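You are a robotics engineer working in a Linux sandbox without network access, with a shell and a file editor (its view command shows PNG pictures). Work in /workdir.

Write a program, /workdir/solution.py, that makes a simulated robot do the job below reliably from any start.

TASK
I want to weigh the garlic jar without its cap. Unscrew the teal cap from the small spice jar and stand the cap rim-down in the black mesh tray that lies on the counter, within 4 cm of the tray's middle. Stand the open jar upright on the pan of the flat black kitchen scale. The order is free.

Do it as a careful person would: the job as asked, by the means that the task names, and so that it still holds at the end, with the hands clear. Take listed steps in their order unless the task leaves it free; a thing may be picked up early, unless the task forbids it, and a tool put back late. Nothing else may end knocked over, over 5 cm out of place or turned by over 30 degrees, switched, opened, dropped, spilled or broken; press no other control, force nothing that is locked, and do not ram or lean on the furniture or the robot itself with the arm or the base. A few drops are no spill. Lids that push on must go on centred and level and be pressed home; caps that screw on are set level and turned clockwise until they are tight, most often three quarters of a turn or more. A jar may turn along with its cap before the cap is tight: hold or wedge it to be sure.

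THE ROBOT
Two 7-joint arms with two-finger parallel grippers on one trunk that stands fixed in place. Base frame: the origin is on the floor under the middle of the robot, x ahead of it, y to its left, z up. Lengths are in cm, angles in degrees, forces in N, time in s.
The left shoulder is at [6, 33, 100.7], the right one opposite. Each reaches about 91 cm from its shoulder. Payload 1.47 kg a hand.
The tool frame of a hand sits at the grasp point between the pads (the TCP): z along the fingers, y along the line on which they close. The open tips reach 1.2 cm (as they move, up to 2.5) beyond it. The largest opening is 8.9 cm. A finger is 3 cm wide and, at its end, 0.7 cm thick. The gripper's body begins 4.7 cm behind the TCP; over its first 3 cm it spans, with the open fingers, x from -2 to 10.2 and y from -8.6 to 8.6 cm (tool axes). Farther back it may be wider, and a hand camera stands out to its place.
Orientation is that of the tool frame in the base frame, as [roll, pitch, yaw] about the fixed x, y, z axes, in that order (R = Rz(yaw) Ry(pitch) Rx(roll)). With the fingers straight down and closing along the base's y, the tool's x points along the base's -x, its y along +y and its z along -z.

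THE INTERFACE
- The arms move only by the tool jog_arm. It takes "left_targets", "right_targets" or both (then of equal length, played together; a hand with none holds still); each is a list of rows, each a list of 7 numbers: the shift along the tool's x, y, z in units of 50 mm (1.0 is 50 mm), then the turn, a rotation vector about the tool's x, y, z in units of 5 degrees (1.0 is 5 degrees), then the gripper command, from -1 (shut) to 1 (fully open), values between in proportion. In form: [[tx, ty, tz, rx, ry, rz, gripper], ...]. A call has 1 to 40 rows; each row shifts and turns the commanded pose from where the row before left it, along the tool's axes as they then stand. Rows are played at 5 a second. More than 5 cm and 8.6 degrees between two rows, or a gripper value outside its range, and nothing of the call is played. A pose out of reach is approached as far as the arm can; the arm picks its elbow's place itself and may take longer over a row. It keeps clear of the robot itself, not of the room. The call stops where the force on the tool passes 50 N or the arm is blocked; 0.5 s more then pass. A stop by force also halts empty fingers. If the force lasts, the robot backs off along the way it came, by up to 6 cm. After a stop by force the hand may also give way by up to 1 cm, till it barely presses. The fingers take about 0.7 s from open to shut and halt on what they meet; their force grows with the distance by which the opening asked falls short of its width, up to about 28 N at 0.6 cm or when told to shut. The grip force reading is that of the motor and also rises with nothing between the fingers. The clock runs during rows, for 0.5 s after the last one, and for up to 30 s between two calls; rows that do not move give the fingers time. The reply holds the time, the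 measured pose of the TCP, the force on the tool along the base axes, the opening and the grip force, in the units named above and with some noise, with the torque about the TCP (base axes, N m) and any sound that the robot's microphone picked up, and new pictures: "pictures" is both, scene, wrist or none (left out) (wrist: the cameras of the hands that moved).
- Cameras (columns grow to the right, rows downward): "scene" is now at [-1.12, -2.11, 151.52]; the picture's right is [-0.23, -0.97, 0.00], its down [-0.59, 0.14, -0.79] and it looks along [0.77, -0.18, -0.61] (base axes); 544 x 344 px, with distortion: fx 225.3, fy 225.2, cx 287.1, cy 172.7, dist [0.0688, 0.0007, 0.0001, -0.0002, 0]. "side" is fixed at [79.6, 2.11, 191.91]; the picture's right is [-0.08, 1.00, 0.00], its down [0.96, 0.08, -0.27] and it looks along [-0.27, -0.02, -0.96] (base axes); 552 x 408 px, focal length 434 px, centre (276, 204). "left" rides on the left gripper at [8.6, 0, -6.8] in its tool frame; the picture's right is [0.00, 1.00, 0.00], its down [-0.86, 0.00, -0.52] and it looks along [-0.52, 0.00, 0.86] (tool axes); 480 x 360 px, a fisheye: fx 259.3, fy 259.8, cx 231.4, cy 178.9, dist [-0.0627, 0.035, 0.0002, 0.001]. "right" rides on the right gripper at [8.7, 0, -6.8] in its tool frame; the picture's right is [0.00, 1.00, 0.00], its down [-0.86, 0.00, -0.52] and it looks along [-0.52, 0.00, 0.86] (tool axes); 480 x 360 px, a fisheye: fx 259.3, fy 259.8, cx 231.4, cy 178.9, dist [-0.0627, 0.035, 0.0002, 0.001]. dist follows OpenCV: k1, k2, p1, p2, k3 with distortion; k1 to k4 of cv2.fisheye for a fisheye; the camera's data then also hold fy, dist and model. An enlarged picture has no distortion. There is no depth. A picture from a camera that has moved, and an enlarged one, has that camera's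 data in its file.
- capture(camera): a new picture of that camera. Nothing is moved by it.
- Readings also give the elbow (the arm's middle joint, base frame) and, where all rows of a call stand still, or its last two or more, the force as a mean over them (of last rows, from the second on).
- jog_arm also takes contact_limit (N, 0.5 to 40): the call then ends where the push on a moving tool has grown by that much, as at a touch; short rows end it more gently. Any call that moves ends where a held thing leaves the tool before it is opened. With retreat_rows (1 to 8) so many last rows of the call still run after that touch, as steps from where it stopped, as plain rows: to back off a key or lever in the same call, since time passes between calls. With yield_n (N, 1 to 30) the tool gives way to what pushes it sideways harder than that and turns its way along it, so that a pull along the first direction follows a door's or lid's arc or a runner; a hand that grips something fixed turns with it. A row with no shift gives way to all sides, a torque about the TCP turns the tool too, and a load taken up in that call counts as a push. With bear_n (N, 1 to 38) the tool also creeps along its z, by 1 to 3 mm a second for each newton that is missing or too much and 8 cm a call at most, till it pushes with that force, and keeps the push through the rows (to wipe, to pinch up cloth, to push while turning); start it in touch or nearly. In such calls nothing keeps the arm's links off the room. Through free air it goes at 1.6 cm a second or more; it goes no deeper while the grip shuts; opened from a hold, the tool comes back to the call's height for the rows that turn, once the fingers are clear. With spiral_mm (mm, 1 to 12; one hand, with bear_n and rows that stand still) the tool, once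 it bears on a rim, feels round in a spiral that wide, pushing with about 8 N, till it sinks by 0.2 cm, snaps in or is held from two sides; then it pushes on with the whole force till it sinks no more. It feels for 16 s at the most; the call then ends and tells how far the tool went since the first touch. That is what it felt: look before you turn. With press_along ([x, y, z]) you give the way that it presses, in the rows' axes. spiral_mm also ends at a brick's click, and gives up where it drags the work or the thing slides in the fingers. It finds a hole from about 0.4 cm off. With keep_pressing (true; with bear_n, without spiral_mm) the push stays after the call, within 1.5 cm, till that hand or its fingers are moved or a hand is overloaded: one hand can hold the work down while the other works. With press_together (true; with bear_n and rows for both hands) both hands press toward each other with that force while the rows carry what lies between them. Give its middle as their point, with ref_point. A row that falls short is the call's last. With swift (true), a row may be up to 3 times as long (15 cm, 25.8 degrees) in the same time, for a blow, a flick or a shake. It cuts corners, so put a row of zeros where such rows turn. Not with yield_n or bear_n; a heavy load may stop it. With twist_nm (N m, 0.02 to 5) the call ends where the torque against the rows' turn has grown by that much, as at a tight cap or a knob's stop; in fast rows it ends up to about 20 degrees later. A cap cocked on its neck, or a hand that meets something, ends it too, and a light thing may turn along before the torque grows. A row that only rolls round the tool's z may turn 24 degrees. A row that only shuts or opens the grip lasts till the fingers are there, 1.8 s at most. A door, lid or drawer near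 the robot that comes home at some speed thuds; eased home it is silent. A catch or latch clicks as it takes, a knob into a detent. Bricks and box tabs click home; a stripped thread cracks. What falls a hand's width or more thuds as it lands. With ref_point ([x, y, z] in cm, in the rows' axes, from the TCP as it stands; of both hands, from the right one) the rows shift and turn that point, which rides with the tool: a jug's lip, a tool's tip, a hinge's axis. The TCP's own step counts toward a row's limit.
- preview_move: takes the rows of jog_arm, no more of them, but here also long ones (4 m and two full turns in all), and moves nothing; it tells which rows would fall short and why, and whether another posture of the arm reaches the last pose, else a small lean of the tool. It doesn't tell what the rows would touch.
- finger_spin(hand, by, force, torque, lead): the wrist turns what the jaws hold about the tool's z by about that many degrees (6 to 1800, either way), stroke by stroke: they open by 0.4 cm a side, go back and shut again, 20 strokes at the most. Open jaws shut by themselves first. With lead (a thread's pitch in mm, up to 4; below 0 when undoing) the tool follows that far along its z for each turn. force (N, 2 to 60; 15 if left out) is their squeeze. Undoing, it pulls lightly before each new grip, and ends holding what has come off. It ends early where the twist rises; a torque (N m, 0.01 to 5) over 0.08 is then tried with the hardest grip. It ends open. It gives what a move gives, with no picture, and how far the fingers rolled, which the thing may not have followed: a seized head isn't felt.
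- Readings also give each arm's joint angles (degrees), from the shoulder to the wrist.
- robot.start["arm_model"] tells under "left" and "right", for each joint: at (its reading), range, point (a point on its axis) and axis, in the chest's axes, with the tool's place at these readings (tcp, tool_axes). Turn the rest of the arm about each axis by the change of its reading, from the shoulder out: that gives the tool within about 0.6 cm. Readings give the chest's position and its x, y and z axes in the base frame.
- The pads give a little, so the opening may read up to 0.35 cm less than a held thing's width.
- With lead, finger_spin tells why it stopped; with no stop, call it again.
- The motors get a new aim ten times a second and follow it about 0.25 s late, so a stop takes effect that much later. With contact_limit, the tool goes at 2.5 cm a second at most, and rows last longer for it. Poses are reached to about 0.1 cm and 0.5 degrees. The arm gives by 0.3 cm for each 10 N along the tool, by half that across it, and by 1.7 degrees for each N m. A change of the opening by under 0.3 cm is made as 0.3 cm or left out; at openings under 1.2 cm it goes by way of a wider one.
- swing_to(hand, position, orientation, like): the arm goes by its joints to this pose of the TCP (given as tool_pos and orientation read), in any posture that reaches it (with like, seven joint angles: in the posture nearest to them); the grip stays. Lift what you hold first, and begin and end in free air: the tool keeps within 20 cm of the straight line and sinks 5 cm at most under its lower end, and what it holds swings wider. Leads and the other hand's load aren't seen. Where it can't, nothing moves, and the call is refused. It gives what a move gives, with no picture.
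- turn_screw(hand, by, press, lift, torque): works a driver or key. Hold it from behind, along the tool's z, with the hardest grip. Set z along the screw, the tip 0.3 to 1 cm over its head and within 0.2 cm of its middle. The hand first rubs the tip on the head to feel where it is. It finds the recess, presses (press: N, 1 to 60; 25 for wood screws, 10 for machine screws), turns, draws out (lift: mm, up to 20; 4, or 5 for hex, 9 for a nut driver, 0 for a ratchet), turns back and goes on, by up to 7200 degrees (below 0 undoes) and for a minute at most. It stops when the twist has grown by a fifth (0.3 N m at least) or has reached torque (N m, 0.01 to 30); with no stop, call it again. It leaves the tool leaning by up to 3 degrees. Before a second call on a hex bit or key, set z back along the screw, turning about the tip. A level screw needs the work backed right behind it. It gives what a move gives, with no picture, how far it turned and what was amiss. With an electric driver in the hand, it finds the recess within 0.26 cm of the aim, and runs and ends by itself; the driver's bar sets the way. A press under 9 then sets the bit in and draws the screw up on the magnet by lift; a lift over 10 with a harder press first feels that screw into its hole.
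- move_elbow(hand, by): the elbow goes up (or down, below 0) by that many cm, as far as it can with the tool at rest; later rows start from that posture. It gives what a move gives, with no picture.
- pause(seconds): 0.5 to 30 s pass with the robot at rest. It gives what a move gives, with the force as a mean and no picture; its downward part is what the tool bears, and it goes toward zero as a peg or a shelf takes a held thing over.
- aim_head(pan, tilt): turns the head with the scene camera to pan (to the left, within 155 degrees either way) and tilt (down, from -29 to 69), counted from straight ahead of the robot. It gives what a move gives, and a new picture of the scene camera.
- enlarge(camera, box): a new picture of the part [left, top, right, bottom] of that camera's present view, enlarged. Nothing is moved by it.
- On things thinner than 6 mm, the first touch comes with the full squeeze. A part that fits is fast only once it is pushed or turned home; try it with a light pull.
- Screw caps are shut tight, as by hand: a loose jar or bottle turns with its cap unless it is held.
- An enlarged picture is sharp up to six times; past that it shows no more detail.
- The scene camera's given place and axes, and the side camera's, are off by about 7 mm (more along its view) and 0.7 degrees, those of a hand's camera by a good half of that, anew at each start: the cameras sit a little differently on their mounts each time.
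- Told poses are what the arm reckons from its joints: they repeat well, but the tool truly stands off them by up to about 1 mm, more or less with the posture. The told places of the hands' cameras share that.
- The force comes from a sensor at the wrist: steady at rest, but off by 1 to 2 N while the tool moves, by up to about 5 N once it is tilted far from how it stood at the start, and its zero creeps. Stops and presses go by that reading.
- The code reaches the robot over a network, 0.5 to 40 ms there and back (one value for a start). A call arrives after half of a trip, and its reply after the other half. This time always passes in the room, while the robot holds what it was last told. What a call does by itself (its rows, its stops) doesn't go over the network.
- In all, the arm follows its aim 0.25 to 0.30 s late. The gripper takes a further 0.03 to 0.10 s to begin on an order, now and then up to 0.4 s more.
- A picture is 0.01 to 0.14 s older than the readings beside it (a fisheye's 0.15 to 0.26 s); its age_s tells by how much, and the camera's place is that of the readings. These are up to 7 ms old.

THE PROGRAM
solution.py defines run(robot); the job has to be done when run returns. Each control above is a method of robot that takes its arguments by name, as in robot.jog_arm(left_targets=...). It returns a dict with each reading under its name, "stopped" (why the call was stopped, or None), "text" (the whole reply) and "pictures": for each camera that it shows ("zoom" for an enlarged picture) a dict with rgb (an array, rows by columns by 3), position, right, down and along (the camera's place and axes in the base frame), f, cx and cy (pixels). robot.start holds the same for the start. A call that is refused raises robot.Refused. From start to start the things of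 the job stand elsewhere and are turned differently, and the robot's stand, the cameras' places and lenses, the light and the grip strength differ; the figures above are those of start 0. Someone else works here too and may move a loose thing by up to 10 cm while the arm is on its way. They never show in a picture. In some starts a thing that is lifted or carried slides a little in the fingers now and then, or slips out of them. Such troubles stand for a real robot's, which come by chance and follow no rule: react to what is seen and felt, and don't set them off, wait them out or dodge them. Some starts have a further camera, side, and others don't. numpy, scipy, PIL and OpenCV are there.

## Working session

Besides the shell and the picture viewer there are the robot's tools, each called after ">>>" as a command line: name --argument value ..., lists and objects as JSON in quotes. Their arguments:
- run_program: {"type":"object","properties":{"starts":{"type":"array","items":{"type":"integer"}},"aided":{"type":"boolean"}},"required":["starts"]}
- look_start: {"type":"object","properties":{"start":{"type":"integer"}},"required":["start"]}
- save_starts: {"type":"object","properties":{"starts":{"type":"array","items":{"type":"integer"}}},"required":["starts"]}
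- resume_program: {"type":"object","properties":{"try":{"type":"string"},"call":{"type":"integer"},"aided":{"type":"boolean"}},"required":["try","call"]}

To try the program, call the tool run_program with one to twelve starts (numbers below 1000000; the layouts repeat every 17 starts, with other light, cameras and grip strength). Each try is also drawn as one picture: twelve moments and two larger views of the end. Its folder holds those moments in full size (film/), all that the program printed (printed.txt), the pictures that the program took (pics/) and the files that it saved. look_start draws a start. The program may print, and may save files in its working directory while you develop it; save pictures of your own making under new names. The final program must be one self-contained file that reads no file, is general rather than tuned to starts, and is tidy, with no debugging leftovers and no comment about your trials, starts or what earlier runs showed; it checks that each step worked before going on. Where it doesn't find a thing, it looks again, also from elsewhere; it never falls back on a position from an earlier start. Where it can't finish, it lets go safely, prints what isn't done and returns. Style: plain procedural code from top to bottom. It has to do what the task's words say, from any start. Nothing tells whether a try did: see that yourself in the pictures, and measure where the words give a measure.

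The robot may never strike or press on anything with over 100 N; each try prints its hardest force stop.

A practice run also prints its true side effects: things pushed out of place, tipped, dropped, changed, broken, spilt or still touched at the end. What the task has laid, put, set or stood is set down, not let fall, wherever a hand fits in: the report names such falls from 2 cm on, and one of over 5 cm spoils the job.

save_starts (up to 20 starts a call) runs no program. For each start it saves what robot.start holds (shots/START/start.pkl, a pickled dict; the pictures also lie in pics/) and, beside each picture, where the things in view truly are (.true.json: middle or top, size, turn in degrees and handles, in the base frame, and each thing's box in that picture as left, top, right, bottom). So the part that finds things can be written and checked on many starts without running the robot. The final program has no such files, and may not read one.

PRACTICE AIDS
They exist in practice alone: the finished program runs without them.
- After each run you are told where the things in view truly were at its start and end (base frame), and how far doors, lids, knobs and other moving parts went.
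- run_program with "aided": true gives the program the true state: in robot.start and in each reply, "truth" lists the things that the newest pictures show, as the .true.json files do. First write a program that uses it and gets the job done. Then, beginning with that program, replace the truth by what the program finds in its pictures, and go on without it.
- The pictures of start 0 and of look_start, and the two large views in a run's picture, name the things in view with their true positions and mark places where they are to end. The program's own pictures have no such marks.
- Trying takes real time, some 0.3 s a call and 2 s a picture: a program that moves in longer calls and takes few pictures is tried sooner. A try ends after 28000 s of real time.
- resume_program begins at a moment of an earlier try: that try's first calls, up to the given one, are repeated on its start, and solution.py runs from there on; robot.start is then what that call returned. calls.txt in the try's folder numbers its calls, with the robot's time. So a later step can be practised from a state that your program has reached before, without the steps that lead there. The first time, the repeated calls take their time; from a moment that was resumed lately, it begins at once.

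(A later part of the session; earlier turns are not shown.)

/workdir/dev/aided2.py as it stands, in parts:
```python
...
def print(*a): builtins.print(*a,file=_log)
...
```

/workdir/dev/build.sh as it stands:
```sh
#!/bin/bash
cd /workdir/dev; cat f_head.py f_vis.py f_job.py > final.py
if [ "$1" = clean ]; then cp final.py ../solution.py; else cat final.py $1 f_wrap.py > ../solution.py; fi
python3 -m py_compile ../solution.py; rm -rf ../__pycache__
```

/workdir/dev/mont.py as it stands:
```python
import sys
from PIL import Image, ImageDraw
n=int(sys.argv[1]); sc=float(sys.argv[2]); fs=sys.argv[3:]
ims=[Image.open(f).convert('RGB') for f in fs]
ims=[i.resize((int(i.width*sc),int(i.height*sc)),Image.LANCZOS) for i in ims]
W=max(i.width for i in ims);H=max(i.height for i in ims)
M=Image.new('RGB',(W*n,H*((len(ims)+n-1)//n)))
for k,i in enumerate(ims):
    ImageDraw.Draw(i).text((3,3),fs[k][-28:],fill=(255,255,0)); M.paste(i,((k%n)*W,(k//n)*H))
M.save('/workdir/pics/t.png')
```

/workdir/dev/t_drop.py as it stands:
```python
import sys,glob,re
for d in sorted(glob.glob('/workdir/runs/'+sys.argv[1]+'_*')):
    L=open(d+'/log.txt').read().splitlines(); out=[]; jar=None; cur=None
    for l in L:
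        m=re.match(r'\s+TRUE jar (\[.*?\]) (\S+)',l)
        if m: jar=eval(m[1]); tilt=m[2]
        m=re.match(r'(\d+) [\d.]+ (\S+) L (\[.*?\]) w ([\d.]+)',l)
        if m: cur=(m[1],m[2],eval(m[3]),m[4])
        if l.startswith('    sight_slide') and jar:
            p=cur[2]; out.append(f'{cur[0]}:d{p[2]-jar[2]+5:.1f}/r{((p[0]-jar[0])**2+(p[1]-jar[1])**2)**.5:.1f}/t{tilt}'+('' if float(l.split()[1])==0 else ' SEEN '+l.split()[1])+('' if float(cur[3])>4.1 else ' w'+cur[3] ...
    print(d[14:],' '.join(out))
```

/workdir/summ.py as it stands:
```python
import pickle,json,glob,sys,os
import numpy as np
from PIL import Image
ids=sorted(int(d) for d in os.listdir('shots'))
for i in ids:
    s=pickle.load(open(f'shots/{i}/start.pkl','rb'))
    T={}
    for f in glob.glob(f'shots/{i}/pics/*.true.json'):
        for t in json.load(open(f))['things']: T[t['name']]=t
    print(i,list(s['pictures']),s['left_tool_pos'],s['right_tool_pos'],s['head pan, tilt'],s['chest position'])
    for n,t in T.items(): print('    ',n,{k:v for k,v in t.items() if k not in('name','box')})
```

>>> run_program --starts '[700001,700002,700003,700004,700005,700006,700007,700008,700009,700010,700011,700012]'

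```text
start 700001: the program ran to its end; ended at 176 s after 101 calls; force stops 0; side effects: none; picture: runs/023_start700001/film.png
truly, at the start (base frame, cm): spice jar middle [36.7, 12.8, 96.0], turned 158.0 degrees; lid middle [36.7, 12.8, 100.4], turned 158.0 degrees; bottom drying tray top [55.0, -18.0, 91.5], turned -90.0 degrees; kitchen scale pan top [75.8, 15.0, 92.8], turned -90.0 degrees; kitchen scale tare button middle [65.4, 9.5, 92.9], slid to -0.0 (shut 0.0, open 0.2); bottom drying tray middle [55.0, -18.3, 91.6], turned -90.0 degrees
truly, at the end (base frame, cm): spice jar middle [75.3, 14.8, 97.8], turned -161.0 degrees; lid middle [55.3, -17.7, 92.4], turned 101.0 degrees; bottom drying tray top [55.0, -18.0, 91.5], turned -90.0 degrees; kitchen scale pan top [75.8, 15.0, 92.8], turned -90.0 degrees; bottom drying tray middle [55.0, -18.3, 91.6], turned -90.0 degrees; kitchen scale tare button middle [65.4, 9.5, 92.9], slid to -0.0 (shut 0.0, open 0.2); jar sealer adapter middle [83.0, -8.0, 93.6], turned -90.0 degrees; lid lifter middle [69.9, -43.3, 91.9], turned 25.0 degrees; empty quart jar middle [83.5, -45.0, 99.6], turned -110.0 degrees; grey hose plug middle [74.6, 29.9, 91.6], turned 61.0 degrees; top right unit drawer middle [55.7, -40.5, 78.1], slid to 0.0 (shut 0.0, open 47.5); empty pint jar middle [69.0, -55.0, 97.1], turned -80.0 degrees; kitchen scale middle [74.0, 15.0, 91.9], turned -90.0 degrees
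truly, parts that move: kitchen scale tare button slides from 0 (shut) to 2 (open) mm: -0 at the start, -0 to -0 on the way, -0 at the end; top right unit drawer slides from 0 (shut) to 475 (open) mm: 0 at the start, 0 to 0 on the way, 0 at the end; second right unit drawer slides from 0 (shut) to 475 (open) mm: 0 at the start, 0 to 0 on the way, 0 at the end; sealer lock lever turns from 0 (shut) to 75 (open) degrees: 0 at the start, 0 to 0 on the way, 0 at the end; sealer lid turns from 0 (shut) to 100 (open) degrees: -0 at the start, -0 to -0 on the way, -0 at the end; stop button slides from 0 (shut) to 2 (open) mm: -0 at the start, -0 to -0 on the way, -0 at the end; vacuum button slides from 0 (shut) to 2 (open) mm: -0 at the start, -0 to -0 on the way, -0 at the end; seal button slides from 0 (shut) to 2 (open) mm: -0 at the start, -0 to -0 on the way, -0 at the end
Done: the cap stands in the tray and the open jar on the scale.

start 700002: the program ran to its end; ended at 185 s after 104 calls; force stops 0; side effects: none; picture: runs/023_start700002/film.png
truly, at the start (base frame, cm): spice jar middle [43.8, 24.9, 96.0], turned 96.0 degrees; lid middle [43.8, 24.9, 100.4], turned 96.0 degrees; bottom drying tray top [60.0, -23.0, 91.5], turned -90.0 degrees; kitchen scale pan top [80.8, 10.0, 92.8], turned -90.0 degrees; bottom drying tray middle [60.0, -23.3, 91.6], turned -90.0 degrees; kitchen scale tare button middle [70.4, 4.5, 92.9], slid to -0.0 (shut 0.0, open 0.2)
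truly, at the end (base frame, cm): spice jar middle [79.8, 9.4, 97.8], turned 113.0 degrees; lid middle [61.0, -23.4, 92.4], turned 12.0 degrees; bottom drying tray top [60.0, -23.0, 91.5], turned -90.0 degrees; kitchen scale pan top [80.8, 10.0, 92.8], turned -90.0 degrees; bottom drying tray middle [60.0, -23.2, 91.6], turned -90.0 degrees; jar sealer adapter middle [88.0, -13.0, 93.6], turned -90.0 degrees; lid lifter middle [75.0, -48.3, 91.9], turned 25.0 degrees; kitchen scale tare button middle [70.4, 4.5, 92.9], slid to -0.0 (shut 0.0, open 0.2); empty quart jar middle [88.5, -50.0, 99.6], turned -110.0 degrees; top right unit drawer middle [60.7, -45.5, 78.1], slid to 0.0 (shut 0.0, open 47.5); empty pint jar middle [74.0, -60.0, 97.1], turned -80.0 degrees; kitchen scale middle [79.0, 10.0, 91.9], turned -90.0 degrees
truly, parts that move: kitchen scale tare button slides from 0 (shut) to 2 (open) mm: -0 at the start, -0 to -0 on the way, -0 at the end; top right unit drawer slides from 0 (shut) to 475 (open) mm: 0 at the start, 0 to 0 on the way, 0 at the end; second right unit drawer slides from 0 (shut) to 475 (open) mm: 0 at the start, 0 to 0 on the way, 0 at the end; dial turns from 0 (shut) to 355 (open) degrees: 0 at the start, 0 to 0 on the way, 0 at the end; sealer lock lever turns from 0 (shut) to 75 (open) degrees: 0 at the start, 0 to 0 on the way, 0 at the end; sealer lid turns from 0 (shut) to 100 (open) degrees: -0 at the start, -0 to -0 on the way, -0 at the end; stop button slides from 0 (shut) to 2 (open) mm: -0 at the start, -0 to -0 on the way, -0 at the end; seal button slides from 0 (shut) to 2 (open) mm: -0 at the start, -0 to -0 on the way, -0 at the end
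Done: the cap stands in the tray and the open jar on the scale.

start 700003: the program ran to its end; ended at 186 s after 111 calls; force stops 0; side effects: none; picture: runs/023_start700003/film.png
truly, at the start (base frame, cm): spice jar middle [28.2, 6.0, 96.0], turned -173.0 degrees; lid middle [28.2, 6.0, 100.4], turned -173.0 degrees; bottom drying tray top [45.0, -23.0, 91.5], turned -90.0 degrees; kitchen scale pan top [65.8, 10.0, 92.8], turned -90.0 degrees; bottom drying tray middle [45.0, -23.3, 91.6], turned -90.0 degrees; kitchen scale tare button middle [55.4, 4.5, 92.9], slid to -0.0 (shut 0.0, open 0.2); kitchen scale middle [64.0, 10.0, 91.9], turned -90.0 degrees; grey hose plug middle [64.6, 24.9, 91.6], turned 61.0 degrees
truly, at the end (base frame, cm): spice jar middle [65.9, 10.0, 97.8], turned -121.0 degrees; lid middle [44.4, -22.8, 92.4], turned 138.0 degrees; bottom drying tray top [45.0, -23.0, 91.5], turned -90.0 degrees; kitchen scale pan top [65.8, 10.0, 92.8], turned -90.0 degrees; bottom drying tray middle [45.0, -23.3, 91.6], turned -90.0 degrees; kitchen scale tare button middle [55.4, 4.5, 92.9], slid to -0.0 (shut 0.0, open 0.2); jar sealer adapter middle [73.0, -13.0, 93.6], turned -90.0 degrees; screw band middle [68.6, 47.2, 91.9], turned -90.0 degrees; grey hose plug middle [64.6, 24.9, 91.6], turned 61.0 degrees; lid lifter middle [59.9, -48.3, 91.9], turned 25.0 degrees; flat jar lid middle [68.6, 47.2, 91.2], turned 70.0 degrees; clear hose middle [79.0, 36.5, 96.6]; empty quart jar middle [73.5, -50.0, 99.6], turned -110.0 degrees; top right unit drawer middle [45.7, -45.5, 78.1], slid to 0.0 (shut 0.0, open 47.5); empty pint jar middle [59.0, -60.0, 97.1], turned -80.0 degrees; kitchen scale middle [64.0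, 10.0, 91.9], turned -90.0 degrees
truly, parts that move: kitchen scale tare button slides from 0 (shut) to 2 (open) mm: -0 at the start, -0 to -0 on the way, -0 at the end; top right unit drawer slides from 0 (shut) to 475 (open) mm: 0 at the start, 0 to 0 on the way, 0 at the end; second right unit drawer slides from 0 (shut) to 475 (open) mm: 0 at the start, 0 to 0 on the way, 0 at the end; sealer lock lever turns from 0 (shut) to 75 (open) degrees: 0 at the start, 0 to 0 on the way, 0 at the end; sealer lid turns from 0 (shut) to 100 (open) degrees: -0 at the start, -0 to -0 on the way, -0 at the end; seal button slides from 0 (shut) to 2 (open) mm: -0 at the start, -0 to -0 on the way, -0 at the end; vacuum button slides from 0 (shut) to 2 (open) mm: -0 at the start, -0 to -0 on the way, -0 at the end; stop button slides from 0 (shut) to 2 (open) mm: -0 at the start, -0 to -0 on the way, -0 at the end
Done: the cap stands in the tray and the open jar on the scale.

start 700004: the program ran to its end; ended at 180 s after 101 calls; force stops 0; side effects: none; picture: runs/023_start700004/film.png
truly, at the start (base frame, cm): spice jar middle [49.4, 3.4, 96.0], turned -75.0 degrees; lid middle [49.4, 3.4, 100.4], turned -75.0 degrees; bottom drying tray top [54.8, -21.8, 91.5], turned 85.0 degrees; kitchen scale pan top [80.8, 10.0, 92.8], turned -90.0 degrees; bottom drying tray middle [54.8, -21.6, 91.6], turned 85.0 degrees; kitchen scale tare button middle [70.4, 4.5, 92.9], slid to -0.0 (shut 0.0, open 0.2)
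truly, at the end (base frame, cm): spice jar middle [80.4, 10.3, 97.8], turned -54.0 degrees; lid middle [55.3, -21.5, 92.4], turned -151.0 degrees; bottom drying tray top [54.8, -21.8, 91.5], turned 85.0 degrees; kitchen scale pan top [80.8, 10.0, 92.8], turned -90.0 degrees; bottom drying tray middle [54.8, -21.6, 91.6], turned 85.0 degrees; kitchen scale tare button middle [70.4, 4.5, 92.9], slid to -0.0 (shut 0.0, open 0.2); jar sealer adapter middle [88.0, -13.0, 93.6], turned -90.0 degrees; lid lifter middle [74.9, -48.3, 91.9], turned 25.0 degrees; top right unit drawer middle [60.7, -45.5, 78.1], slid to 0.0 (shut 0.0, open 47.5)
truly, parts that move: kitchen scale tare button slides from 0 (shut) to 2 (open) mm: -0 at the start, -0 to -0 on the way, -0 at the end; top right unit drawer slides from 0 (shut) to 475 (open) mm: 0 at the start, 0 to 0 on the way, 0 at the end; second right unit drawer slides from 0 (shut) to 475 (open) mm: 0 at the start, 0 to 0 on the way, 0 at the end; sealer lock lever turns from 0 (shut) to 75 (open) degrees: 0 at the start, 0 to 0 on the way, 0 at the end; sealer lid turns from 0 (shut) to 100 (open) degrees: -0 at the start, -0 to -0 on the way, -0 at the end; vacuum button slides from 0 (shut) to 2 (open) mm: -0 at the start, -0 to -0 on the way, -0 at the end; seal button slides from 0 (shut) to 2 (open) mm: -0 at the start, -0 to -0 on the way, -0 at the end; stop button slides from 0 (shut) to 2 (open) mm: -0 at the start, -0 to -0 on the way, -0 at the end
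Done: the cap stands in the tray and the open jar on the scale.

start 700005: the program ran to its end; ended at 176 s after 98 calls; force stops 0; side effects: none; picture: runs/023_start700005/film.png
truly, at the start (base frame, cm): spice jar middle [37.6, 11.4, 96.0], turned -123.0 degrees; lid middle [37.6, 11.4, 100.4], turned -123.0 degrees; bottom drying tray top [55.0, -13.0, 91.5], turned -90.0 degrees; kitchen scale pan top [75.8, 20.0, 92.8], turned -90.0 degrees; bottom drying tray middle [55.0, -13.3, 91.6], turned -90.0 degrees; kitchen scale tare button middle [65.4, 14.5, 92.9], slid to -0.0 (shut 0.0, open 0.2)
truly, at the end (base frame, cm): spice jar middle [75.5, 20.9, 97.8], turned -80.0 degrees; lid middle [54.4, -13.5, 92.4], turned 174.0 degrees; bottom drying tray top [55.0, -13.0, 91.5], turned -90.0 degrees; kitchen scale pan top [75.8, 20.0, 92.8], turned -90.0 degrees; bottom drying tray middle [55.0, -13.3, 91.6], turned -90.0 degrees; kitchen scale tare button middle [65.4, 14.5, 92.9], slid to -0.0 (shut 0.0, open 0.2); lid lifter middle [69.9, -38.3, 91.9], turned 25.0 degrees; jar sealer adapter middle [83.0, -3.0, 93.6], turned -90.0 degrees; grey hose plug middle [74.6, 34.9, 91.6], turned 61.0 degrees; empty quart jar middle [83.5, -40.0, 99.6], turned -110.0 degrees; top right unit drawer middle [55.7, -35.5, 78.1], slid to 0.0 (shut 0.0, open 47.5); empty pint jar middle [69.0, -50.0, 97.1], turned -80.0 degrees; kitchen scale middle [74.0, 20.0, 91.9], turned -90.0 degrees
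truly, parts that move: kitchen scale tare button slides from 0 (shut) to 2 (open) mm: -0 at the start, -0 to -0 on the way, -0 at the end; top right unit drawer slides from 0 (shut) to 475 (open) mm: 0 at the start, 0 to 0 on the way, 0 at the end; second right unit drawer slides from 0 (shut) to 475 (open) mm: 0 at the start, 0 to 0 on the way, 0 at the end; sealer lock lever turns from 0 (shut) to 75 (open) degrees: 0 at the start, 0 to 0 on the way, 0 at the end; sealer lid turns from 0 (shut) to 100 (open) degrees: -0 at the start, -0 to -0 on the way, -0 at the end; seal button slides from 0 (shut) to 2 (open) mm: -0 at the start, -0 to -0 on the way, -0 at the end; vacuum button slides from 0 (shut) to 2 (open) mm: -0 at the start, -0 to -0 on the way, -0 at the end; stop button slides from 0 (shut) to 2 (open) mm: -0 at the start, -0 to -0 on the way, -0 at the end
Done: the cap stands in the tray and the open jar on the scale.

start 700006: the program ran to its end; ended at 182 s after 104 calls; force stops 0; side effects: none; picture: runs/023_start700006/film.png
truly, at the start (base frame, cm): spice jar middle [51.6, 31.1, 96.0], turned 44.0 degrees; lid middle [51.6, 31.1, 100.4], turned 44.0 degrees; bottom drying tray top [60.0, -13.0, 91.5], turned -90.0 degrees; kitchen scale pan top [80.8, 20.0, 92.8], turned -90.0 degrees; bottom drying tray middle [60.0, -13.3, 91.6], turned -90.0 degrees; kitchen scale tare button middle [70.4, 14.5, 92.9], slid to -0.0 (shut 0.0, open 0.2)
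truly, at the end (base frame, cm): spice jar middle [80.3, 20.0, 97.8], turned 46.0 degrees; lid middle [60.0, -12.9, 92.4], turned -51.0 degrees; bottom drying tray top [60.0, -13.0, 91.5], turned -90.0 degrees; kitchen scale pan top [80.8, 20.0, 92.8], turned -90.0 degrees; bottom drying tray middle [60.0, -13.3, 91.6], turned -90.0 degrees; kitchen scale tare button middle [70.4, 14.5, 92.9], slid to -0.0 (shut 0.0, open 0.2); jar sealer adapter middle [88.0, -3.0, 93.6], turned -90.0 degrees; lid lifter middle [74.9, -38.3, 91.9], turned 25.0 degrees; empty quart jar middle [88.5, -40.0, 99.6], turned -110.0 degrees; top right unit drawer middle [60.7, -35.5, 78.1], slid to 0.0 (shut 0.0, open 47.5); empty pint jar middle [74.0, -50.0, 97.1], turned -80.0 degrees; kitchen scale middle [79.0, 20.0, 91.9], turned -90.0 degrees
truly, parts that move: kitchen scale tare button slides from 0 (shut) to 2 (open) mm: -0 at the start, -0 to -0 on the way, -0 at the end; top right unit drawer slides from 0 (shut) to 475 (open) mm: 0 at the start, 0 to 0 on the way, 0 at the end; second right unit drawer slides from 0 (shut) to 475 (open) mm: 0 at the start, 0 to 0 on the way, 0 at the end; sealer lock lever turns from 0 (shut) to 75 (open) degrees: 0 at the start, 0 to 0 on the way, 0 at the end; sealer lid turns from 0 (shut) to 100 (open) degrees: -0 at the start, -0 to -0 on the way, -0 at the end; vacuum button slides from 0 (shut) to 2 (open) mm: -0 at the start, -0 to -0 on the way, -0 at the end; seal button slides from 0 (shut) to 2 (open) mm: -0 at the start, -0 to -0 on the way, -0 at the end; stop button slides from 0 (shut) to 2 (open) mm: -0 at the start, -0 to -0 on the way, -0 at the end
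Done: the cap stands in the tray and the open jar on the scale.

start 700007: the program ran to its end; ended at 173 s after 98 calls; force stops 0; side effects: none; picture: runs/023_start700007/film.png
truly, at the start (base frame, cm): spice jar middle [47.7, 0.7, 96.0], turned -140.0 degrees; lid middle [47.7, 0.7, 100.4], turned -140.0 degrees; bottom drying tray top [45.0, -23.0, 91.5], turned -90.0 degrees; kitchen scale pan top [65.8, 10.0, 92.8], turned -90.0 degrees; bottom drying tray middle [45.0, -23.3, 91.6], turned -90.0 degrees; kitchen scale tare button middle [55.4, 4.5, 92.9], slid to -0.0 (shut 0.0, open 0.2); kitchen scale middle [64.0, 10.0, 91.9], turned -90.0 degrees; grey hose plug middle [64.6, 24.9, 91.6], turned 61.0 degrees
truly, at the end (base frame, cm): spice jar middle [65.9, 10.4, 97.8], turned -121.0 degrees; lid middle [44.8, -23.8, 92.4], turned 131.0 degrees; bottom drying tray top [45.0, -23.0, 91.5], turned -90.0 degrees; kitchen scale pan top [65.8, 10.0, 92.8], turned -90.0 degrees; bottom drying tray middle [45.0, -23.3, 91.6], turned -90.0 degrees; lid lifter middle [59.9, -48.3, 91.9], turned 25.0 degrees; jar sealer adapter middle [73.0, -13.0, 93.6], turned -90.0 degrees; kitchen scale tare button middle [55.4, 4.5, 92.9], slid to -0.0 (shut 0.0, open 0.2); grey hose plug middle [64.6, 24.9, 91.6], turned 61.0 degrees; screw band middle [68.6, 47.2, 91.9], turned -90.0 degrees; flat jar lid middle [68.6, 47.2, 91.2], turned 70.0 degrees; empty quart jar middle [73.5, -50.0, 99.6], turned -110.0 degrees; top right unit drawer middle [45.7, -45.5, 78.1], slid to 0.0 (shut 0.0, open 47.5); clear hose middle [79.0, 36.5, 96.6]; empty pint jar middle [59.0, -60.0, 97.1], turned -80.0 degrees
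truly, parts that move: kitchen scale tare button slides from 0 (shut) to 2 (open) mm: -0 at the start, -0 to -0 on the way, -0 at the end; sealer lid turns from 0 (shut) to 100 (open) degrees: -0 at the start, -0 to -0 on the way, -0 at the end; sealer lock lever turns from 0 (shut) to 75 (open) degrees: 0 at the start, 0 to 0 on the way, 0 at the end; top right unit drawer slides from 0 (shut) to 475 (open) mm: 0 at the start, 0 to 0 on the way, 0 at the end; second right unit drawer slides from 0 (shut) to 475 (open) mm: 0 at the start, 0 to 0 on the way, 0 at the end; seal button slides from 0 (shut) to 2 (open) mm: -0 at the start, -0 to -0 on the way, -0 at the end; vacuum button slides from 0 (shut) to 2 (open) mm: -0 at the start, -0 to -0 on the way, -0 at the end; stop button slides from 0 (shut) to 2 (open) mm: -0 at the start, -0 to -0 on the way, -0 at the end
Done: the cap stands in the tray and the open jar on the scale.

start 700008: the program ran to its end; ended at 186 s after 137 calls; force stops 0; side effects: none; picture: runs/023_start700008/film.png
truly, at the start (base frame, cm): spice jar middle [58.3, 26.9, 96.0], turned 76.0 degrees; lid middle [58.3, 26.9, 100.4], turned 76.0 degrees; bottom drying tray top [60.0, -28.0, 91.5], turned -90.0 degrees; kitchen scale pan top [80.8, 5.0, 92.8], turned -90.0 degrees; bottom drying tray middle [60.0, -28.3, 91.6], turned -90.0 degrees; kitchen scale tare button middle [70.4, -0.5, 92.9], slid to -0.0 (shut 0.0, open 0.2)
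truly, at the end (base frame, cm): spice jar middle [49.8, -18.2, 96.5], turned 31.0 degrees; lid middle [49.8, -18.2, 100.9], turned 31.0 degrees; bottom drying tray top [60.0, -28.0, 91.5], turned -90.0 degrees; kitchen scale pan top [80.8, 5.0, 92.8], turned -90.0 degrees; bottom drying tray middle [60.0, -28.3, 91.6], turned -90.0 degrees; kitchen scale tare button middle [70.4, -0.5, 92.9], slid to -0.0 (shut 0.0, open 0.2); lid lifter middle [74.9, -53.3, 91.9], turned 25.0 degrees; empty pint jar middle [74.0, -65.0, 97.1], turned -80.0 degrees; top right unit drawer middle [60.7, -50.5, 78.1], slid to 0.0 (shut 0.0, open 47.5)
truly, parts that move: kitchen scale tare button slides from 0 (shut) to 2 (open) mm: -0 at the start, -0 to -0 on the way, -0 at the end; top right unit drawer slides from 0 (shut) to 475 (open) mm: 0 at the start, 0 to 0 on the way, 0 at the end
Stopped: the jar could not be carried to the tray. Not done: unscrew the cap; stand the open jar on the scale; see that the cap stands in the tray's middle.

start 700009: the program ran to its end; ended at 181 s after 104 calls; force stops 0; side effects: none; picture: runs/023_start700009/film.png
truly, at the start (base frame, cm): spice jar middle [49.7, 26.5, 96.0], turned 47.0 degrees; lid middle [49.7, 26.5, 100.4], turned 47.0 degrees; bottom drying tray top [60.0, -18.0, 91.5], turned -90.0 degrees; kitchen scale pan top [80.8, 15.0, 92.8], turned -90.0 degrees; bottom drying tray middle [60.0, -18.3, 91.6], turned -90.0 degrees; kitchen scale tare button middle [70.4, 9.5, 92.9], slid to -0.0 (shut 0.0, open 0.2)
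truly, at the end (base frame, cm): spice jar middle [81.0, 15.3, 97.8], turned 63.0 degrees; lid middle [60.2, -18.3, 92.4], turned -37.0 degrees; bottom drying tray top [60.0, -18.0, 91.5], turned -90.0 degrees; kitchen scale pan top [80.8, 15.0, 92.8], turned -90.0 degrees; bottom drying tray middle [60.0, -18.3, 91.6], turned -90.0 degrees; jar sealer adapter middle [88.0, -8.0, 93.6], turned -90.0 degrees; kitchen scale tare button middle [70.4, 9.5, 92.9], slid to -0.0 (shut 0.0, open 0.2); lid lifter middle [74.9, -43.3, 91.9], turned 25.0 degrees; empty quart jar middle [88.5, -45.0, 99.6], turned -110.0 degrees; top right unit drawer middle [60.7, -40.5, 78.1], slid to 0.0 (shut 0.0, open 47.5); empty pint jar middle [74.0, -55.0, 97.1], turned -80.0 degrees; kitchen scale middle [79.0, 15.0, 91.9], turned -90.0 degrees
truly, parts that move: kitchen scale tare button slides from 0 (shut) to 2 (open) mm: -0 at the start, -0 to -0 on the way, -0 at the end; top right unit drawer slides from 0 (shut) to 475 (open) mm: 0 at the start, 0 to 0 on the way, 0 at the end; second right unit drawer slides from 0 (shut) to 475 (open) mm: 0 at the start, 0 to 0 on the way, 0 at the end; sealer lock lever turns from 0 (shut) to 75 (open) degrees: 0 at the start, 0 to 0 on the way, 0 at the end; sealer lid turns from 0 (shut) to 100 (open) degrees: -0 at the start, -0 to -0 on the way, -0 at the end; vacuum button slides from 0 (shut) to 2 (open) mm: -0 at the start, -0 to -0 on the way, -0 at the end; seal button slides from 0 (shut) to 2 (open) mm: -0 at the start, -0 to -0 on the way, -0 at the end; stop button slides from 0 (shut) to 2 (open) mm: -0 at the start, -0 to -0 on the way, -0 at the end
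Done: the cap stands in the tray and the open jar on the scale.

start 700010: the program ran to its end; ended at 187 s after 107 calls; force stops 0; side effects: none; picture: runs/023_start700010/film.png
truly, at the start (base frame, cm): spice jar middle [62.2, 24.7, 96.0], turned -27.0 degrees; lid middle [62.2, 24.7, 100.4], turned -27.0 degrees; bottom drying tray top [60.0, -18.0, 91.5], turned -90.0 degrees; kitchen scale pan top [80.8, 15.0, 92.8], turned -90.0 degrees; bottom drying tray middle [60.0, -18.3, 91.6], turned -90.0 degrees; kitchen scale tare button middle [70.4, 9.5, 92.9], slid to -0.0 (shut 0.0, open 0.2)
truly, at the end (base frame, cm): spice jar middle [81.0, 15.3, 97.8], turned -24.0 degrees; lid middle [59.7, -18.6, 92.4], turned -120.0 degrees; bottom drying tray top [60.0, -18.0, 91.5], turned -90.0 degrees; kitchen scale pan top [80.8, 15.0, 92.8], turned -90.0 degrees; bottom drying tray middle [60.0, -18.3, 91.6], turned -90.0 degrees; lid lifter middle [75.0, -43.3, 91.9], turned 25.0 degrees; kitchen scale tare button middle [70.4, 9.5, 92.9], slid to -0.0 (shut 0.0, open 0.2); jar sealer adapter middle [88.0, -8.0, 93.6], turned -90.0 degrees; empty quart jar middle [88.5, -45.0, 99.6], turned -110.0 degrees; top right unit drawer middle [60.7, -40.5, 78.1], slid to 0.0 (shut 0.0, open 47.5); empty pint jar middle [74.0, -55.0, 97.1], turned -80.0 degrees
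truly, parts that move: kitchen scale tare button slides from 0 (shut) to 2 (open) mm: -0 at the start, -0 to -0 on the way, -0 at the end; sealer lid turns from 0 (shut) to 100 (open) degrees: -0 at the start, -0 to -0 on the way, -0 at the end; top right unit drawer slides from 0 (shut) to 475 (open) mm: 0 at the start, 0 to 0 on the way, 0 at the end; second right unit drawer slides from 0 (shut) to 475 (open) mm: 0 at the start, 0 to 0 on the way, 0 at the end; sealer lock lever turns from 0 (shut) to 75 (open) degrees: 0 at the start, 0 to 0 on the way, 0 at the end; seal button slides from 0 (shut) to 2 (open) mm: -0 at the start, -0 to -0 on the way, -0 at the end; vacuum button slides from 0 (shut) to 2 (open) mm: -0 at the start, -0 to -0 on the way, -0 at the end; stop button slides from 0 (shut) to 2 (open) mm: -0 at the start, -0 to -0 on the way, -0 at the end
Done: the cap stands in the tray and the open jar on the scale.

start 700011: the program ran to its end; ended at 181 s after 101 calls; force stops 0; side effects: none; picture: runs/023_start700011/film.png
truly, at the start (base frame, cm): spice jar middle [46.6, 21.9, 96.0], turned -86.0 degrees; lid middle [46.6, 21.9, 100.4], turned -86.0 degrees; bottom drying tray top [60.0, -18.0, 91.5], turned -90.0 degrees; kitchen scale pan top [80.8, 15.0, 92.8], turned -90.0 degrees; bottom drying tray middle [60.0, -18.3, 91.6], turned -90.0 degrees; kitchen scale tare button middle [70.4, 9.5, 92.9], slid to -0.0 (shut 0.0, open 0.2)
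truly, at the end (base frame, cm): spice jar middle [80.6, 15.9, 97.8], turned -70.0 degrees; lid middle [60.8, -18.8, 92.4], turned -166.0 degrees; bottom drying tray top [60.0, -18.0, 91.5], turned -90.0 degrees; kitchen scale pan top [80.8, 15.0, 92.8], turned -90.0 degrees; bottom drying tray middle [60.0, -18.3, 91.6], turned -90.0 degrees; jar sealer adapter middle [88.0, -8.0, 93.6], turned -90.0 degrees; lid lifter middle [74.9, -43.3, 91.9], turned 25.0 degrees; kitchen scale tare button middle [70.4, 9.5, 92.9], slid to -0.0 (shut 0.0, open 0.2); empty quart jar middle [88.5, -45.0, 99.6], turned -110.0 degrees; top right unit drawer middle [60.7, -40.5, 78.1], slid to 0.0 (shut 0.0, open 47.5); empty pint jar middle [74.0, -55.0, 97.1], turned -80.0 degrees; kitchen scale middle [79.0, 15.0, 91.9], turned -90.0 degrees
truly, parts that move: kitchen scale tare button slides from 0 (shut) to 2 (open) mm: -0 at the start, -0 to -0 on the way, -0 at the end; top right unit drawer slides from 0 (shut) to 475 (open) mm: 0 at the start, 0 to 0 on the way, 0 at the end; second right unit drawer slides from 0 (shut) to 475 (open) mm: 0 at the start, 0 to 0 on the way, 0 at the end; dial turns from 0 (shut) to 355 (open) degrees: 0 at the start, 0 to 0 on the way, 0 at the end; sealer lock lever turns from 0 (shut) to 75 (open) degrees: 0 at the start, 0 to 0 on the way, 0 at the end; sealer lid turns from 0 (shut) to 100 (open) degrees: -0 at the start, -0 to -0 on the way, -0 at the end; vacuum button slides from 0 (shut) to 2 (open) mm: -0 at the start, -0 to -0 on the way, -0 at the end; seal button slides from 0 (shut) to 2 (open) mm: -0 at the start, -0 to -0 on the way, -0 at the end
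Done: the cap stands in the tray and the open jar on the scale.

start 700012: the program ran to its end; ended at 224 s after 137 calls; force stops 0; side effects: none; picture: runs/023_start700012/film.png
truly, at the start (base frame, cm): spice jar middle [64.4, 28.9, 96.0], turned -124.0 degrees; lid middle [64.4, 28.9, 100.4], turned -124.0 degrees; bottom drying tray top [60.0, -23.0, 91.5], turned -90.0 degrees; kitchen scale pan top [80.8, 10.0, 92.8], turned -90.0 degrees; bottom drying tray middle [60.0, -23.3, 91.6], turned -90.0 degrees
truly, at the end (base frame, cm): spice jar middle [79.4, 11.2, 97.8], turned -147.0 degrees; lid middle [60.8, -23.5, 92.4], turned 123.0 degrees; bottom drying tray top [60.0, -23.0, 91.5], turned -90.0 degrees; kitchen scale pan top [80.8, 10.0, 92.8], turned -90.0 degrees; bottom drying tray middle [60.0, -23.3, 91.6], turned -90.0 degrees; jar sealer adapter middle [88.0, -13.0, 93.6], turned -90.0 degrees; kitchen scale tare button middle [70.4, 4.5, 92.9], slid to -0.0 (shut 0.0, open 0.2); lid lifter middle [74.9, -48.3, 91.9], turned 25.0 degrees; empty quart jar middle [88.5, -50.0, 99.6], turned -110.0 degrees; top right unit drawer middle [60.7, -45.5, 78.1], slid to 0.0 (shut 0.0, open 47.5); empty pint jar middle [74.0, -60.0, 97.1], turned -80.0 degrees; kitchen scale middle [79.0, 10.0, 91.9], turned -90.0 degrees
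truly, parts that move: kitchen scale tare button slides from 0 (shut) to 2 (open) mm: -0 at the start, -0 to -0 on the way, -0 at the end; sealer lid turns from 0 (shut) to 100 (open) degrees: -0 at the start, -0 to -0 on the way, -0 at the end; top right unit drawer slides from 0 (shut) to 475 (open) mm: 0 at the start, 0 to 0 on the way, 0 at the end; second right unit drawer slides from 0 (shut) to 475 (open) mm: 0 at the start, 0 to 0 on the way, 0 at the end; dial turns from 0 (shut) to 355 (open) degrees: 0 at the start, 0 to 0 on the way, 0 at the end; sealer lock lever turns from 0 (shut) to 75 (open) degrees: 0 at the start, 0 to 0 on the way, 0 at the end; vacuum button slides from 0 (shut) to 2 (open) mm: -0 at the start, -0 to -0 on the way, -0 at the end; seal button slides from 0 (shut) to 2 (open) mm: -0 at the start, -0 to -0 on the way, -0 at the end
Done: the cap stands in the tray and the open jar on the scale.
```

```bash
cd /workdir/dev; sed -n 18,60p ../runs/023_start700008/calls.txt | cut -c1-60 | tr '\n' ';'; echo; ls ../runs/023_start700008/pics | grep png | sed -n 18,60p | tr '\n' ' '; ./build.sh
```

```text
18 31.8 s jog_arm;19 34.0 s jog_arm;20 34.0 s capture;21 34.1 s capture;22 36.4 s jog_arm;23 36.4 s capture;24 36.5 s capture;25 41.3 s jog_arm;26 41.3 s capture;27 41.4 s capture;28 46.2 s jog_arm;29 46.2 s capture;30 46.3 s capture;31 51.1 s jog_arm;32 51.1 s capture;33 51.2 s capture;34 56.0 s jog_arm;35 56.0 s capture;36 56.0 s capture;37 57.4 s jog_arm;38 57.4 s capture;39 57.5 s capture;40 60.6 s jog_arm;41 60.7 s capture;42 60.7 s capture;43 64.9 s jog_arm;44 65.0 s capture;45 67.4 s jog_arm;46 67.5 s capture;47 67.5 s capture;48 70.7 s jog_arm;49 70.8 s capture;50 73.2 s jog_arm;51 73.2 s capture;52 73.3 s capture;53 76.5 s jog_arm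;54 76.5 s capture;55 79.0 s jog_arm;56 79.0 s capture;57 79.0 s capture;58 82.2 s jog_arm;59 82.3 s capture;60 84.8 s jog_arm;
034_left.png 035_right.png 037_left.png 038_right.png 041_left.png 042_right.png 044_left.png 045_right.png 047_left.png 048_right.png 051_right.png 053_left.png 054_right.png 057_right.png 059_left.png 060_right.png 063_right.png 065_left.png 066_right.png 069_right.png 071_left.png 072_right.png 075_right.png 077_left.png 078_right.png 081_right.png 083_left.png 084_right.png 087_right.png 089_left.png 090_right.png 093_right.png 095_left.png 096_right.png 099_right.png 101_left.png 102_right.png 104_right.png 107_left.png 108_right.png 110_right.png 112_left.png 113_right.png 
```

>>> run_program --starts '[700008,700012]' --aided true

```text
start 700008: the program ran to its end; ended at 197 s after 115 calls; force stops 0; side effects: none; picture: runs/024_start700008/film.png
truly, at the start (base frame, cm): spice jar middle [58.3, 26.9, 96.0], turned 76.0 degrees; lid middle [58.3, 26.9, 100.4], turned 76.0 degrees; bottom drying tray top [60.0, -28.0, 91.5], turned -90.0 degrees; kitchen scale pan top [80.8, 5.0, 92.8], turned -90.0 degrees; bottom drying tray middle [60.0, -28.3, 91.6], turned -90.0 degrees; kitchen scale tare button middle [70.4, -0.5, 92.9], slid to -0.0 (shut 0.0, open 0.2)
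truly, at the end (base frame, cm): spice jar middle [80.2, 4.4, 97.8], turned 59.0 degrees; lid middle [60.0, -28.0, 92.4], turned -35.0 degrees; bottom drying tray top [60.0, -28.0, 91.5], turned -90.0 degrees; kitchen scale pan top [80.8, 5.0, 92.8], turned -90.0 degrees; bottom drying tray middle [60.0, -28.3, 91.6], turned -90.0 degrees; kitchen scale tare button middle [70.4, -0.5, 92.9], slid to -0.0 (shut 0.0, open 0.2); jar sealer adapter middle [88.0, -18.0, 93.6], turned -90.0 degrees; lid lifter middle [74.9, -53.3, 91.9], turned 25.0 degrees; empty quart jar middle [88.5, -55.0, 99.6], turned -110.0 degrees; top right unit drawer middle [60.7, -50.5, 78.1], slid to 0.0 (shut 0.0, open 47.5); empty pint jar middle [74.0, -65.0, 97.1], turned -80.0 degrees; kitchen scale middle [79.0, 5.0, 91.9], turned -90.0 degrees
truly, parts that move: kitchen scale tare button slides from 0 (shut) to 2 (open) mm: -0 at the start, -0 to -0 on the way, -0 at the end; top right unit drawer slides from 0 (shut) to 475 (open) mm: 0 at the start, 0 to 0 on the way, 0 at the end; second right unit drawer slides from 0 (shut) to 475 (open) mm: 0 at the start, 0 to 0 on the way, 0 at the end; sealer lock lever turns from 0 (shut) to 75 (open) degrees: 0 at the start, 0 to 0 on the way, 0 at the end; sealer lid turns from 0 (shut) to 100 (open) degrees: -0 at the start, -0 to -0 on the way, -0 at the end; vacuum button slides from 0 (shut) to 2 (open) mm: -0 at the start, -0 to -0 on the way, -0 at the end; seal button slides from 0 (shut) to 2 (open) mm: -0 at the start, -0 to -0 on the way, -0 at the end; stop button slides from 0 (shut) to 2 (open) mm: -0 at the start, -0 to -0 on the way, -0 at the end
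Done: the cap stands in the tray and the open jar on the scale.

start 700012: the program ran to its end; ended at 198 s after 114 calls; force stops 0; side effects: none; picture: runs/024_start700012/film.png
truly, at the start (base frame, cm): spice jar middle [64.4, 28.9, 96.0], turned -124.0 degrees; lid middle [64.4, 28.9, 100.4], turned -124.0 degrees; bottom drying tray top [60.0, -23.0, 91.5], turned -90.0 degrees; kitchen scale pan top [80.8, 10.0, 92.8], turned -90.0 degrees; bottom drying tray middle [60.0, -23.3, 91.6], turned -90.0 degrees
truly, at the end (base frame, cm): spice jar middle [79.2, 11.5, 97.8], turned -143.0 degrees; lid middle [60.9, -23.5, 92.4], turned 125.0 degrees; bottom drying tray top [60.0, -23.0, 91.5], turned -90.0 degrees; kitchen scale pan top [80.8, 10.0, 92.8], turned -90.0 degrees; bottom drying tray middle [60.0, -23.3, 91.6], turned -90.0 degrees; jar sealer adapter middle [88.0, -13.0, 93.6], turned -90.0 degrees; kitchen scale tare button middle [70.4, 4.5, 92.9], slid to -0.0 (shut 0.0, open 0.2); lid lifter middle [74.9, -48.3, 91.9], turned 25.0 degrees; empty quart jar middle [88.5, -50.0, 99.6], turned -110.0 degrees; top right unit drawer middle [60.7, -45.5, 78.1], slid to 0.0 (shut 0.0, open 47.5); empty pint jar middle [74.0, -60.0, 97.1], turned -80.0 degrees; kitchen scale middle [79.0, 10.0, 91.9], turned -90.0 degrees
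truly, parts that move: kitchen scale tare button slides from 0 (shut) to 2 (open) mm: -0 at the start, -0 to -0 on the way, -0 at the end; sealer lid turns from 0 (shut) to 100 (open) degrees: -0 at the start, -0 to -0 on the way, -0 at the end; top right unit drawer slides from 0 (shut) to 475 (open) mm: 0 at the start, 0 to 0 on the way, 0 at the end; second right unit drawer slides from 0 (shut) to 475 (open) mm: 0 at the start, 0 to 0 on the way, 0 at the end; dial turns from 0 (shut) to 355 (open) degrees: 0 at the start, 0 to 0 on the way, 0 at the end; sealer lock lever turns from 0 (shut) to 75 (open) degrees: 0 at the start, 0 to 0 on the way, 0 at the end; vacuum button slides from 0 (shut) to 2 (open) mm: -0 at the start, -0 to -0 on the way, -0 at the end; seal button slides from 0 (shut) to 2 (open) mm: -0 at the start, -0 to -0 on the way, -0 at the end
Done: the cap stands in the tray and the open jar on the scale.
```

```bash
cd /workdir/dev; python3 summ.py 024; python3 t_drop.py 024; sed -n '/^37 /,/^5[0-2] /p' ../runs/024_start700008/log.txt | cut -c1-130 | head -34; P=../runs/023_start700008/pics; python3 mont.py 3 0.9 $P/034_left.png $P/041_left.png $P/044_left.png $P/047_left.png $P/053_left.png $P/059_left.png; python3 - <<'E'
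import json,glob
for f in sorted(glob.glob('/workdir/runs/023_start700008/pics/*_left.json'))[5:22]:
    j=json.load(open(f)); print(f[-13:-10],[round(x,1) for x in j.get('position',j.get('pos',[]))],end='; ')
E
```

```text
700008 approaches 1 takes 1 strokes 4 caps 1 | slide 1.0; slide 1.0 | Done
700012 approaches 2 takes 1 strokes 4 caps 1 |  | Done
024_start700008 19:d5.9/r0.4/t0 22:d5.9/r0.4/t0 25:d5.9/r0.5/t1 28:d5.9/r0.4/t0 31:d5.8/r0.4/t0 34:d6.1/r0.4/t1 SEEN 1.0 37:d6.1/r0.4/t2 40:d6.1/r0.4/t2 45:d6.1/r0.3/t2 SEEN 1.0 82:d5.9/r0.6/t0 85:d5.9/r0.7/t0 88:d6.0/r0.6/t0 91:d5.9/r0.7/t0 94:d5.9/r0.7/t0 97:d5.9/r0.6/t0
024_start700012 23:d5.9/r0.4/t0 26:d5.9/r0.3/t0 29:d5.9/r0.3/t1 32:d5.9/r0.3/t0 35:d5.9/r0.2/t0 38:d5.9/r0.3/t0 41:d5.9/r0.3/t0 81:d5.9/r0.3/t0 84:d5.9/r0.2/t1 87:d6.0/r0.2/t0 90:d5.9/r0.2/t0 93:d6.0/r0.2/t0 96:d6.0/r0.2/t0
37 57.5 carry_jar/stand_jar_in_tray L [50.9, -12.0, 101.7] w 4.13 F [0.2, 1.0, -2.1] 
    TRUE jar [50.7, -12.3, 100.6] 2
    TRUE lid [50.7, -12.2, 105.0] 2
38 sight_slide/g capture left
    sight_slide 0.0 
39 follow_box/carry_jar capture right
    find_box tray [60.0, -28.1, 0.0] 
40 60.7 carry_jar/stand_jar_in_tray L [50.0, -17.7, 101.7] w 4.13 F [0.1, 1.4, -2.2] 
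    TRUE jar [49.9, -18.1, 100.6] 2
    TRUE lid [49.8, -17.9, 105.1] 2
41 sight_slide/g capture left
    sight_slide 0.0 
42 follow_box/carry_jar capture right
    find_box tray [59.9, -27.8, -1.2] 
43 65.0 lower/carry_jar L [50.0, -17.7, 97.6] w 4.13 F [0.1, 1.5, -1.3] 
    TRUE jar [49.8, -18.1, 96.5] 2
    TRUE lid [49.8, -17.9, 101.0] 2
44 search_box capture right
    find_box tray [60.0, -28.0, 89.4] 0.6s
45 67.7 carry_jar/stand_jar_in_tray L [50.0, -17.8, 100.8] w 4.13 F [0.0, 1.3, -2.3] 
    TRUE jar [49.9, -18.1, 99.7] 2
    TRUE lid [49.8, -18.0, 104.1] 2
46 sight_slide/g capture left
    sight_slide 1.0 
47 follow_box/carry_jar capture right
    find_box tray [60.0, -28.0, 89.1] 
48 70.9 lower/carry_jar L [50.0, -17.7, 98.2] w 4.13 F [0.4, 1.1, -0.9] STOP stopped in row 13 (left hand): the force on the tool 
    TRUE jar [49.8, -18.0, 96.6] 4
    TRUE lid [49.7, -17.7, 101.0] 4
49 72.9 set_grip/stand_jar_in_tray L [50.0, -17.7, 98.2] w 5.95 F [0.0, 1.3, -0.7] 
    TRUE jar [49.9, -18.3, 96.5] 0
    TRUE lid [49.9, -18.3, 100.9] 0
50 stand_jar_in_tray capture left
023 [54.2, 30.0, 107.0]; 027 [54.1, 30.0, 110.7]; 030 [53.0, 20.8, 110.8]; 034 [51.9, 11.6, 110.7]; 037 [50.6, 2.1, 110.8]; 041 [49.3, -7.5, 110.7]; 044 [49.4, -7.5, 112.0]; 047 [48.7, -13.2, 112.1]; 053 [48.7, -13.1, 110.8]; 059 [48.6, -13.2, 110.7]; 065 [48.7, -13.2, 110.7]; 071 [48.7, -13.1, 110.7]; 077 [48.7, -13.2, 110.8]; 083 [48.6, -13.1, 110.8]; 089 [48.7, -13.2, 110.8]; 095 [48.7, -13.1, 110.7]; 101 [48.6, -13.2, 110.7]; 
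```

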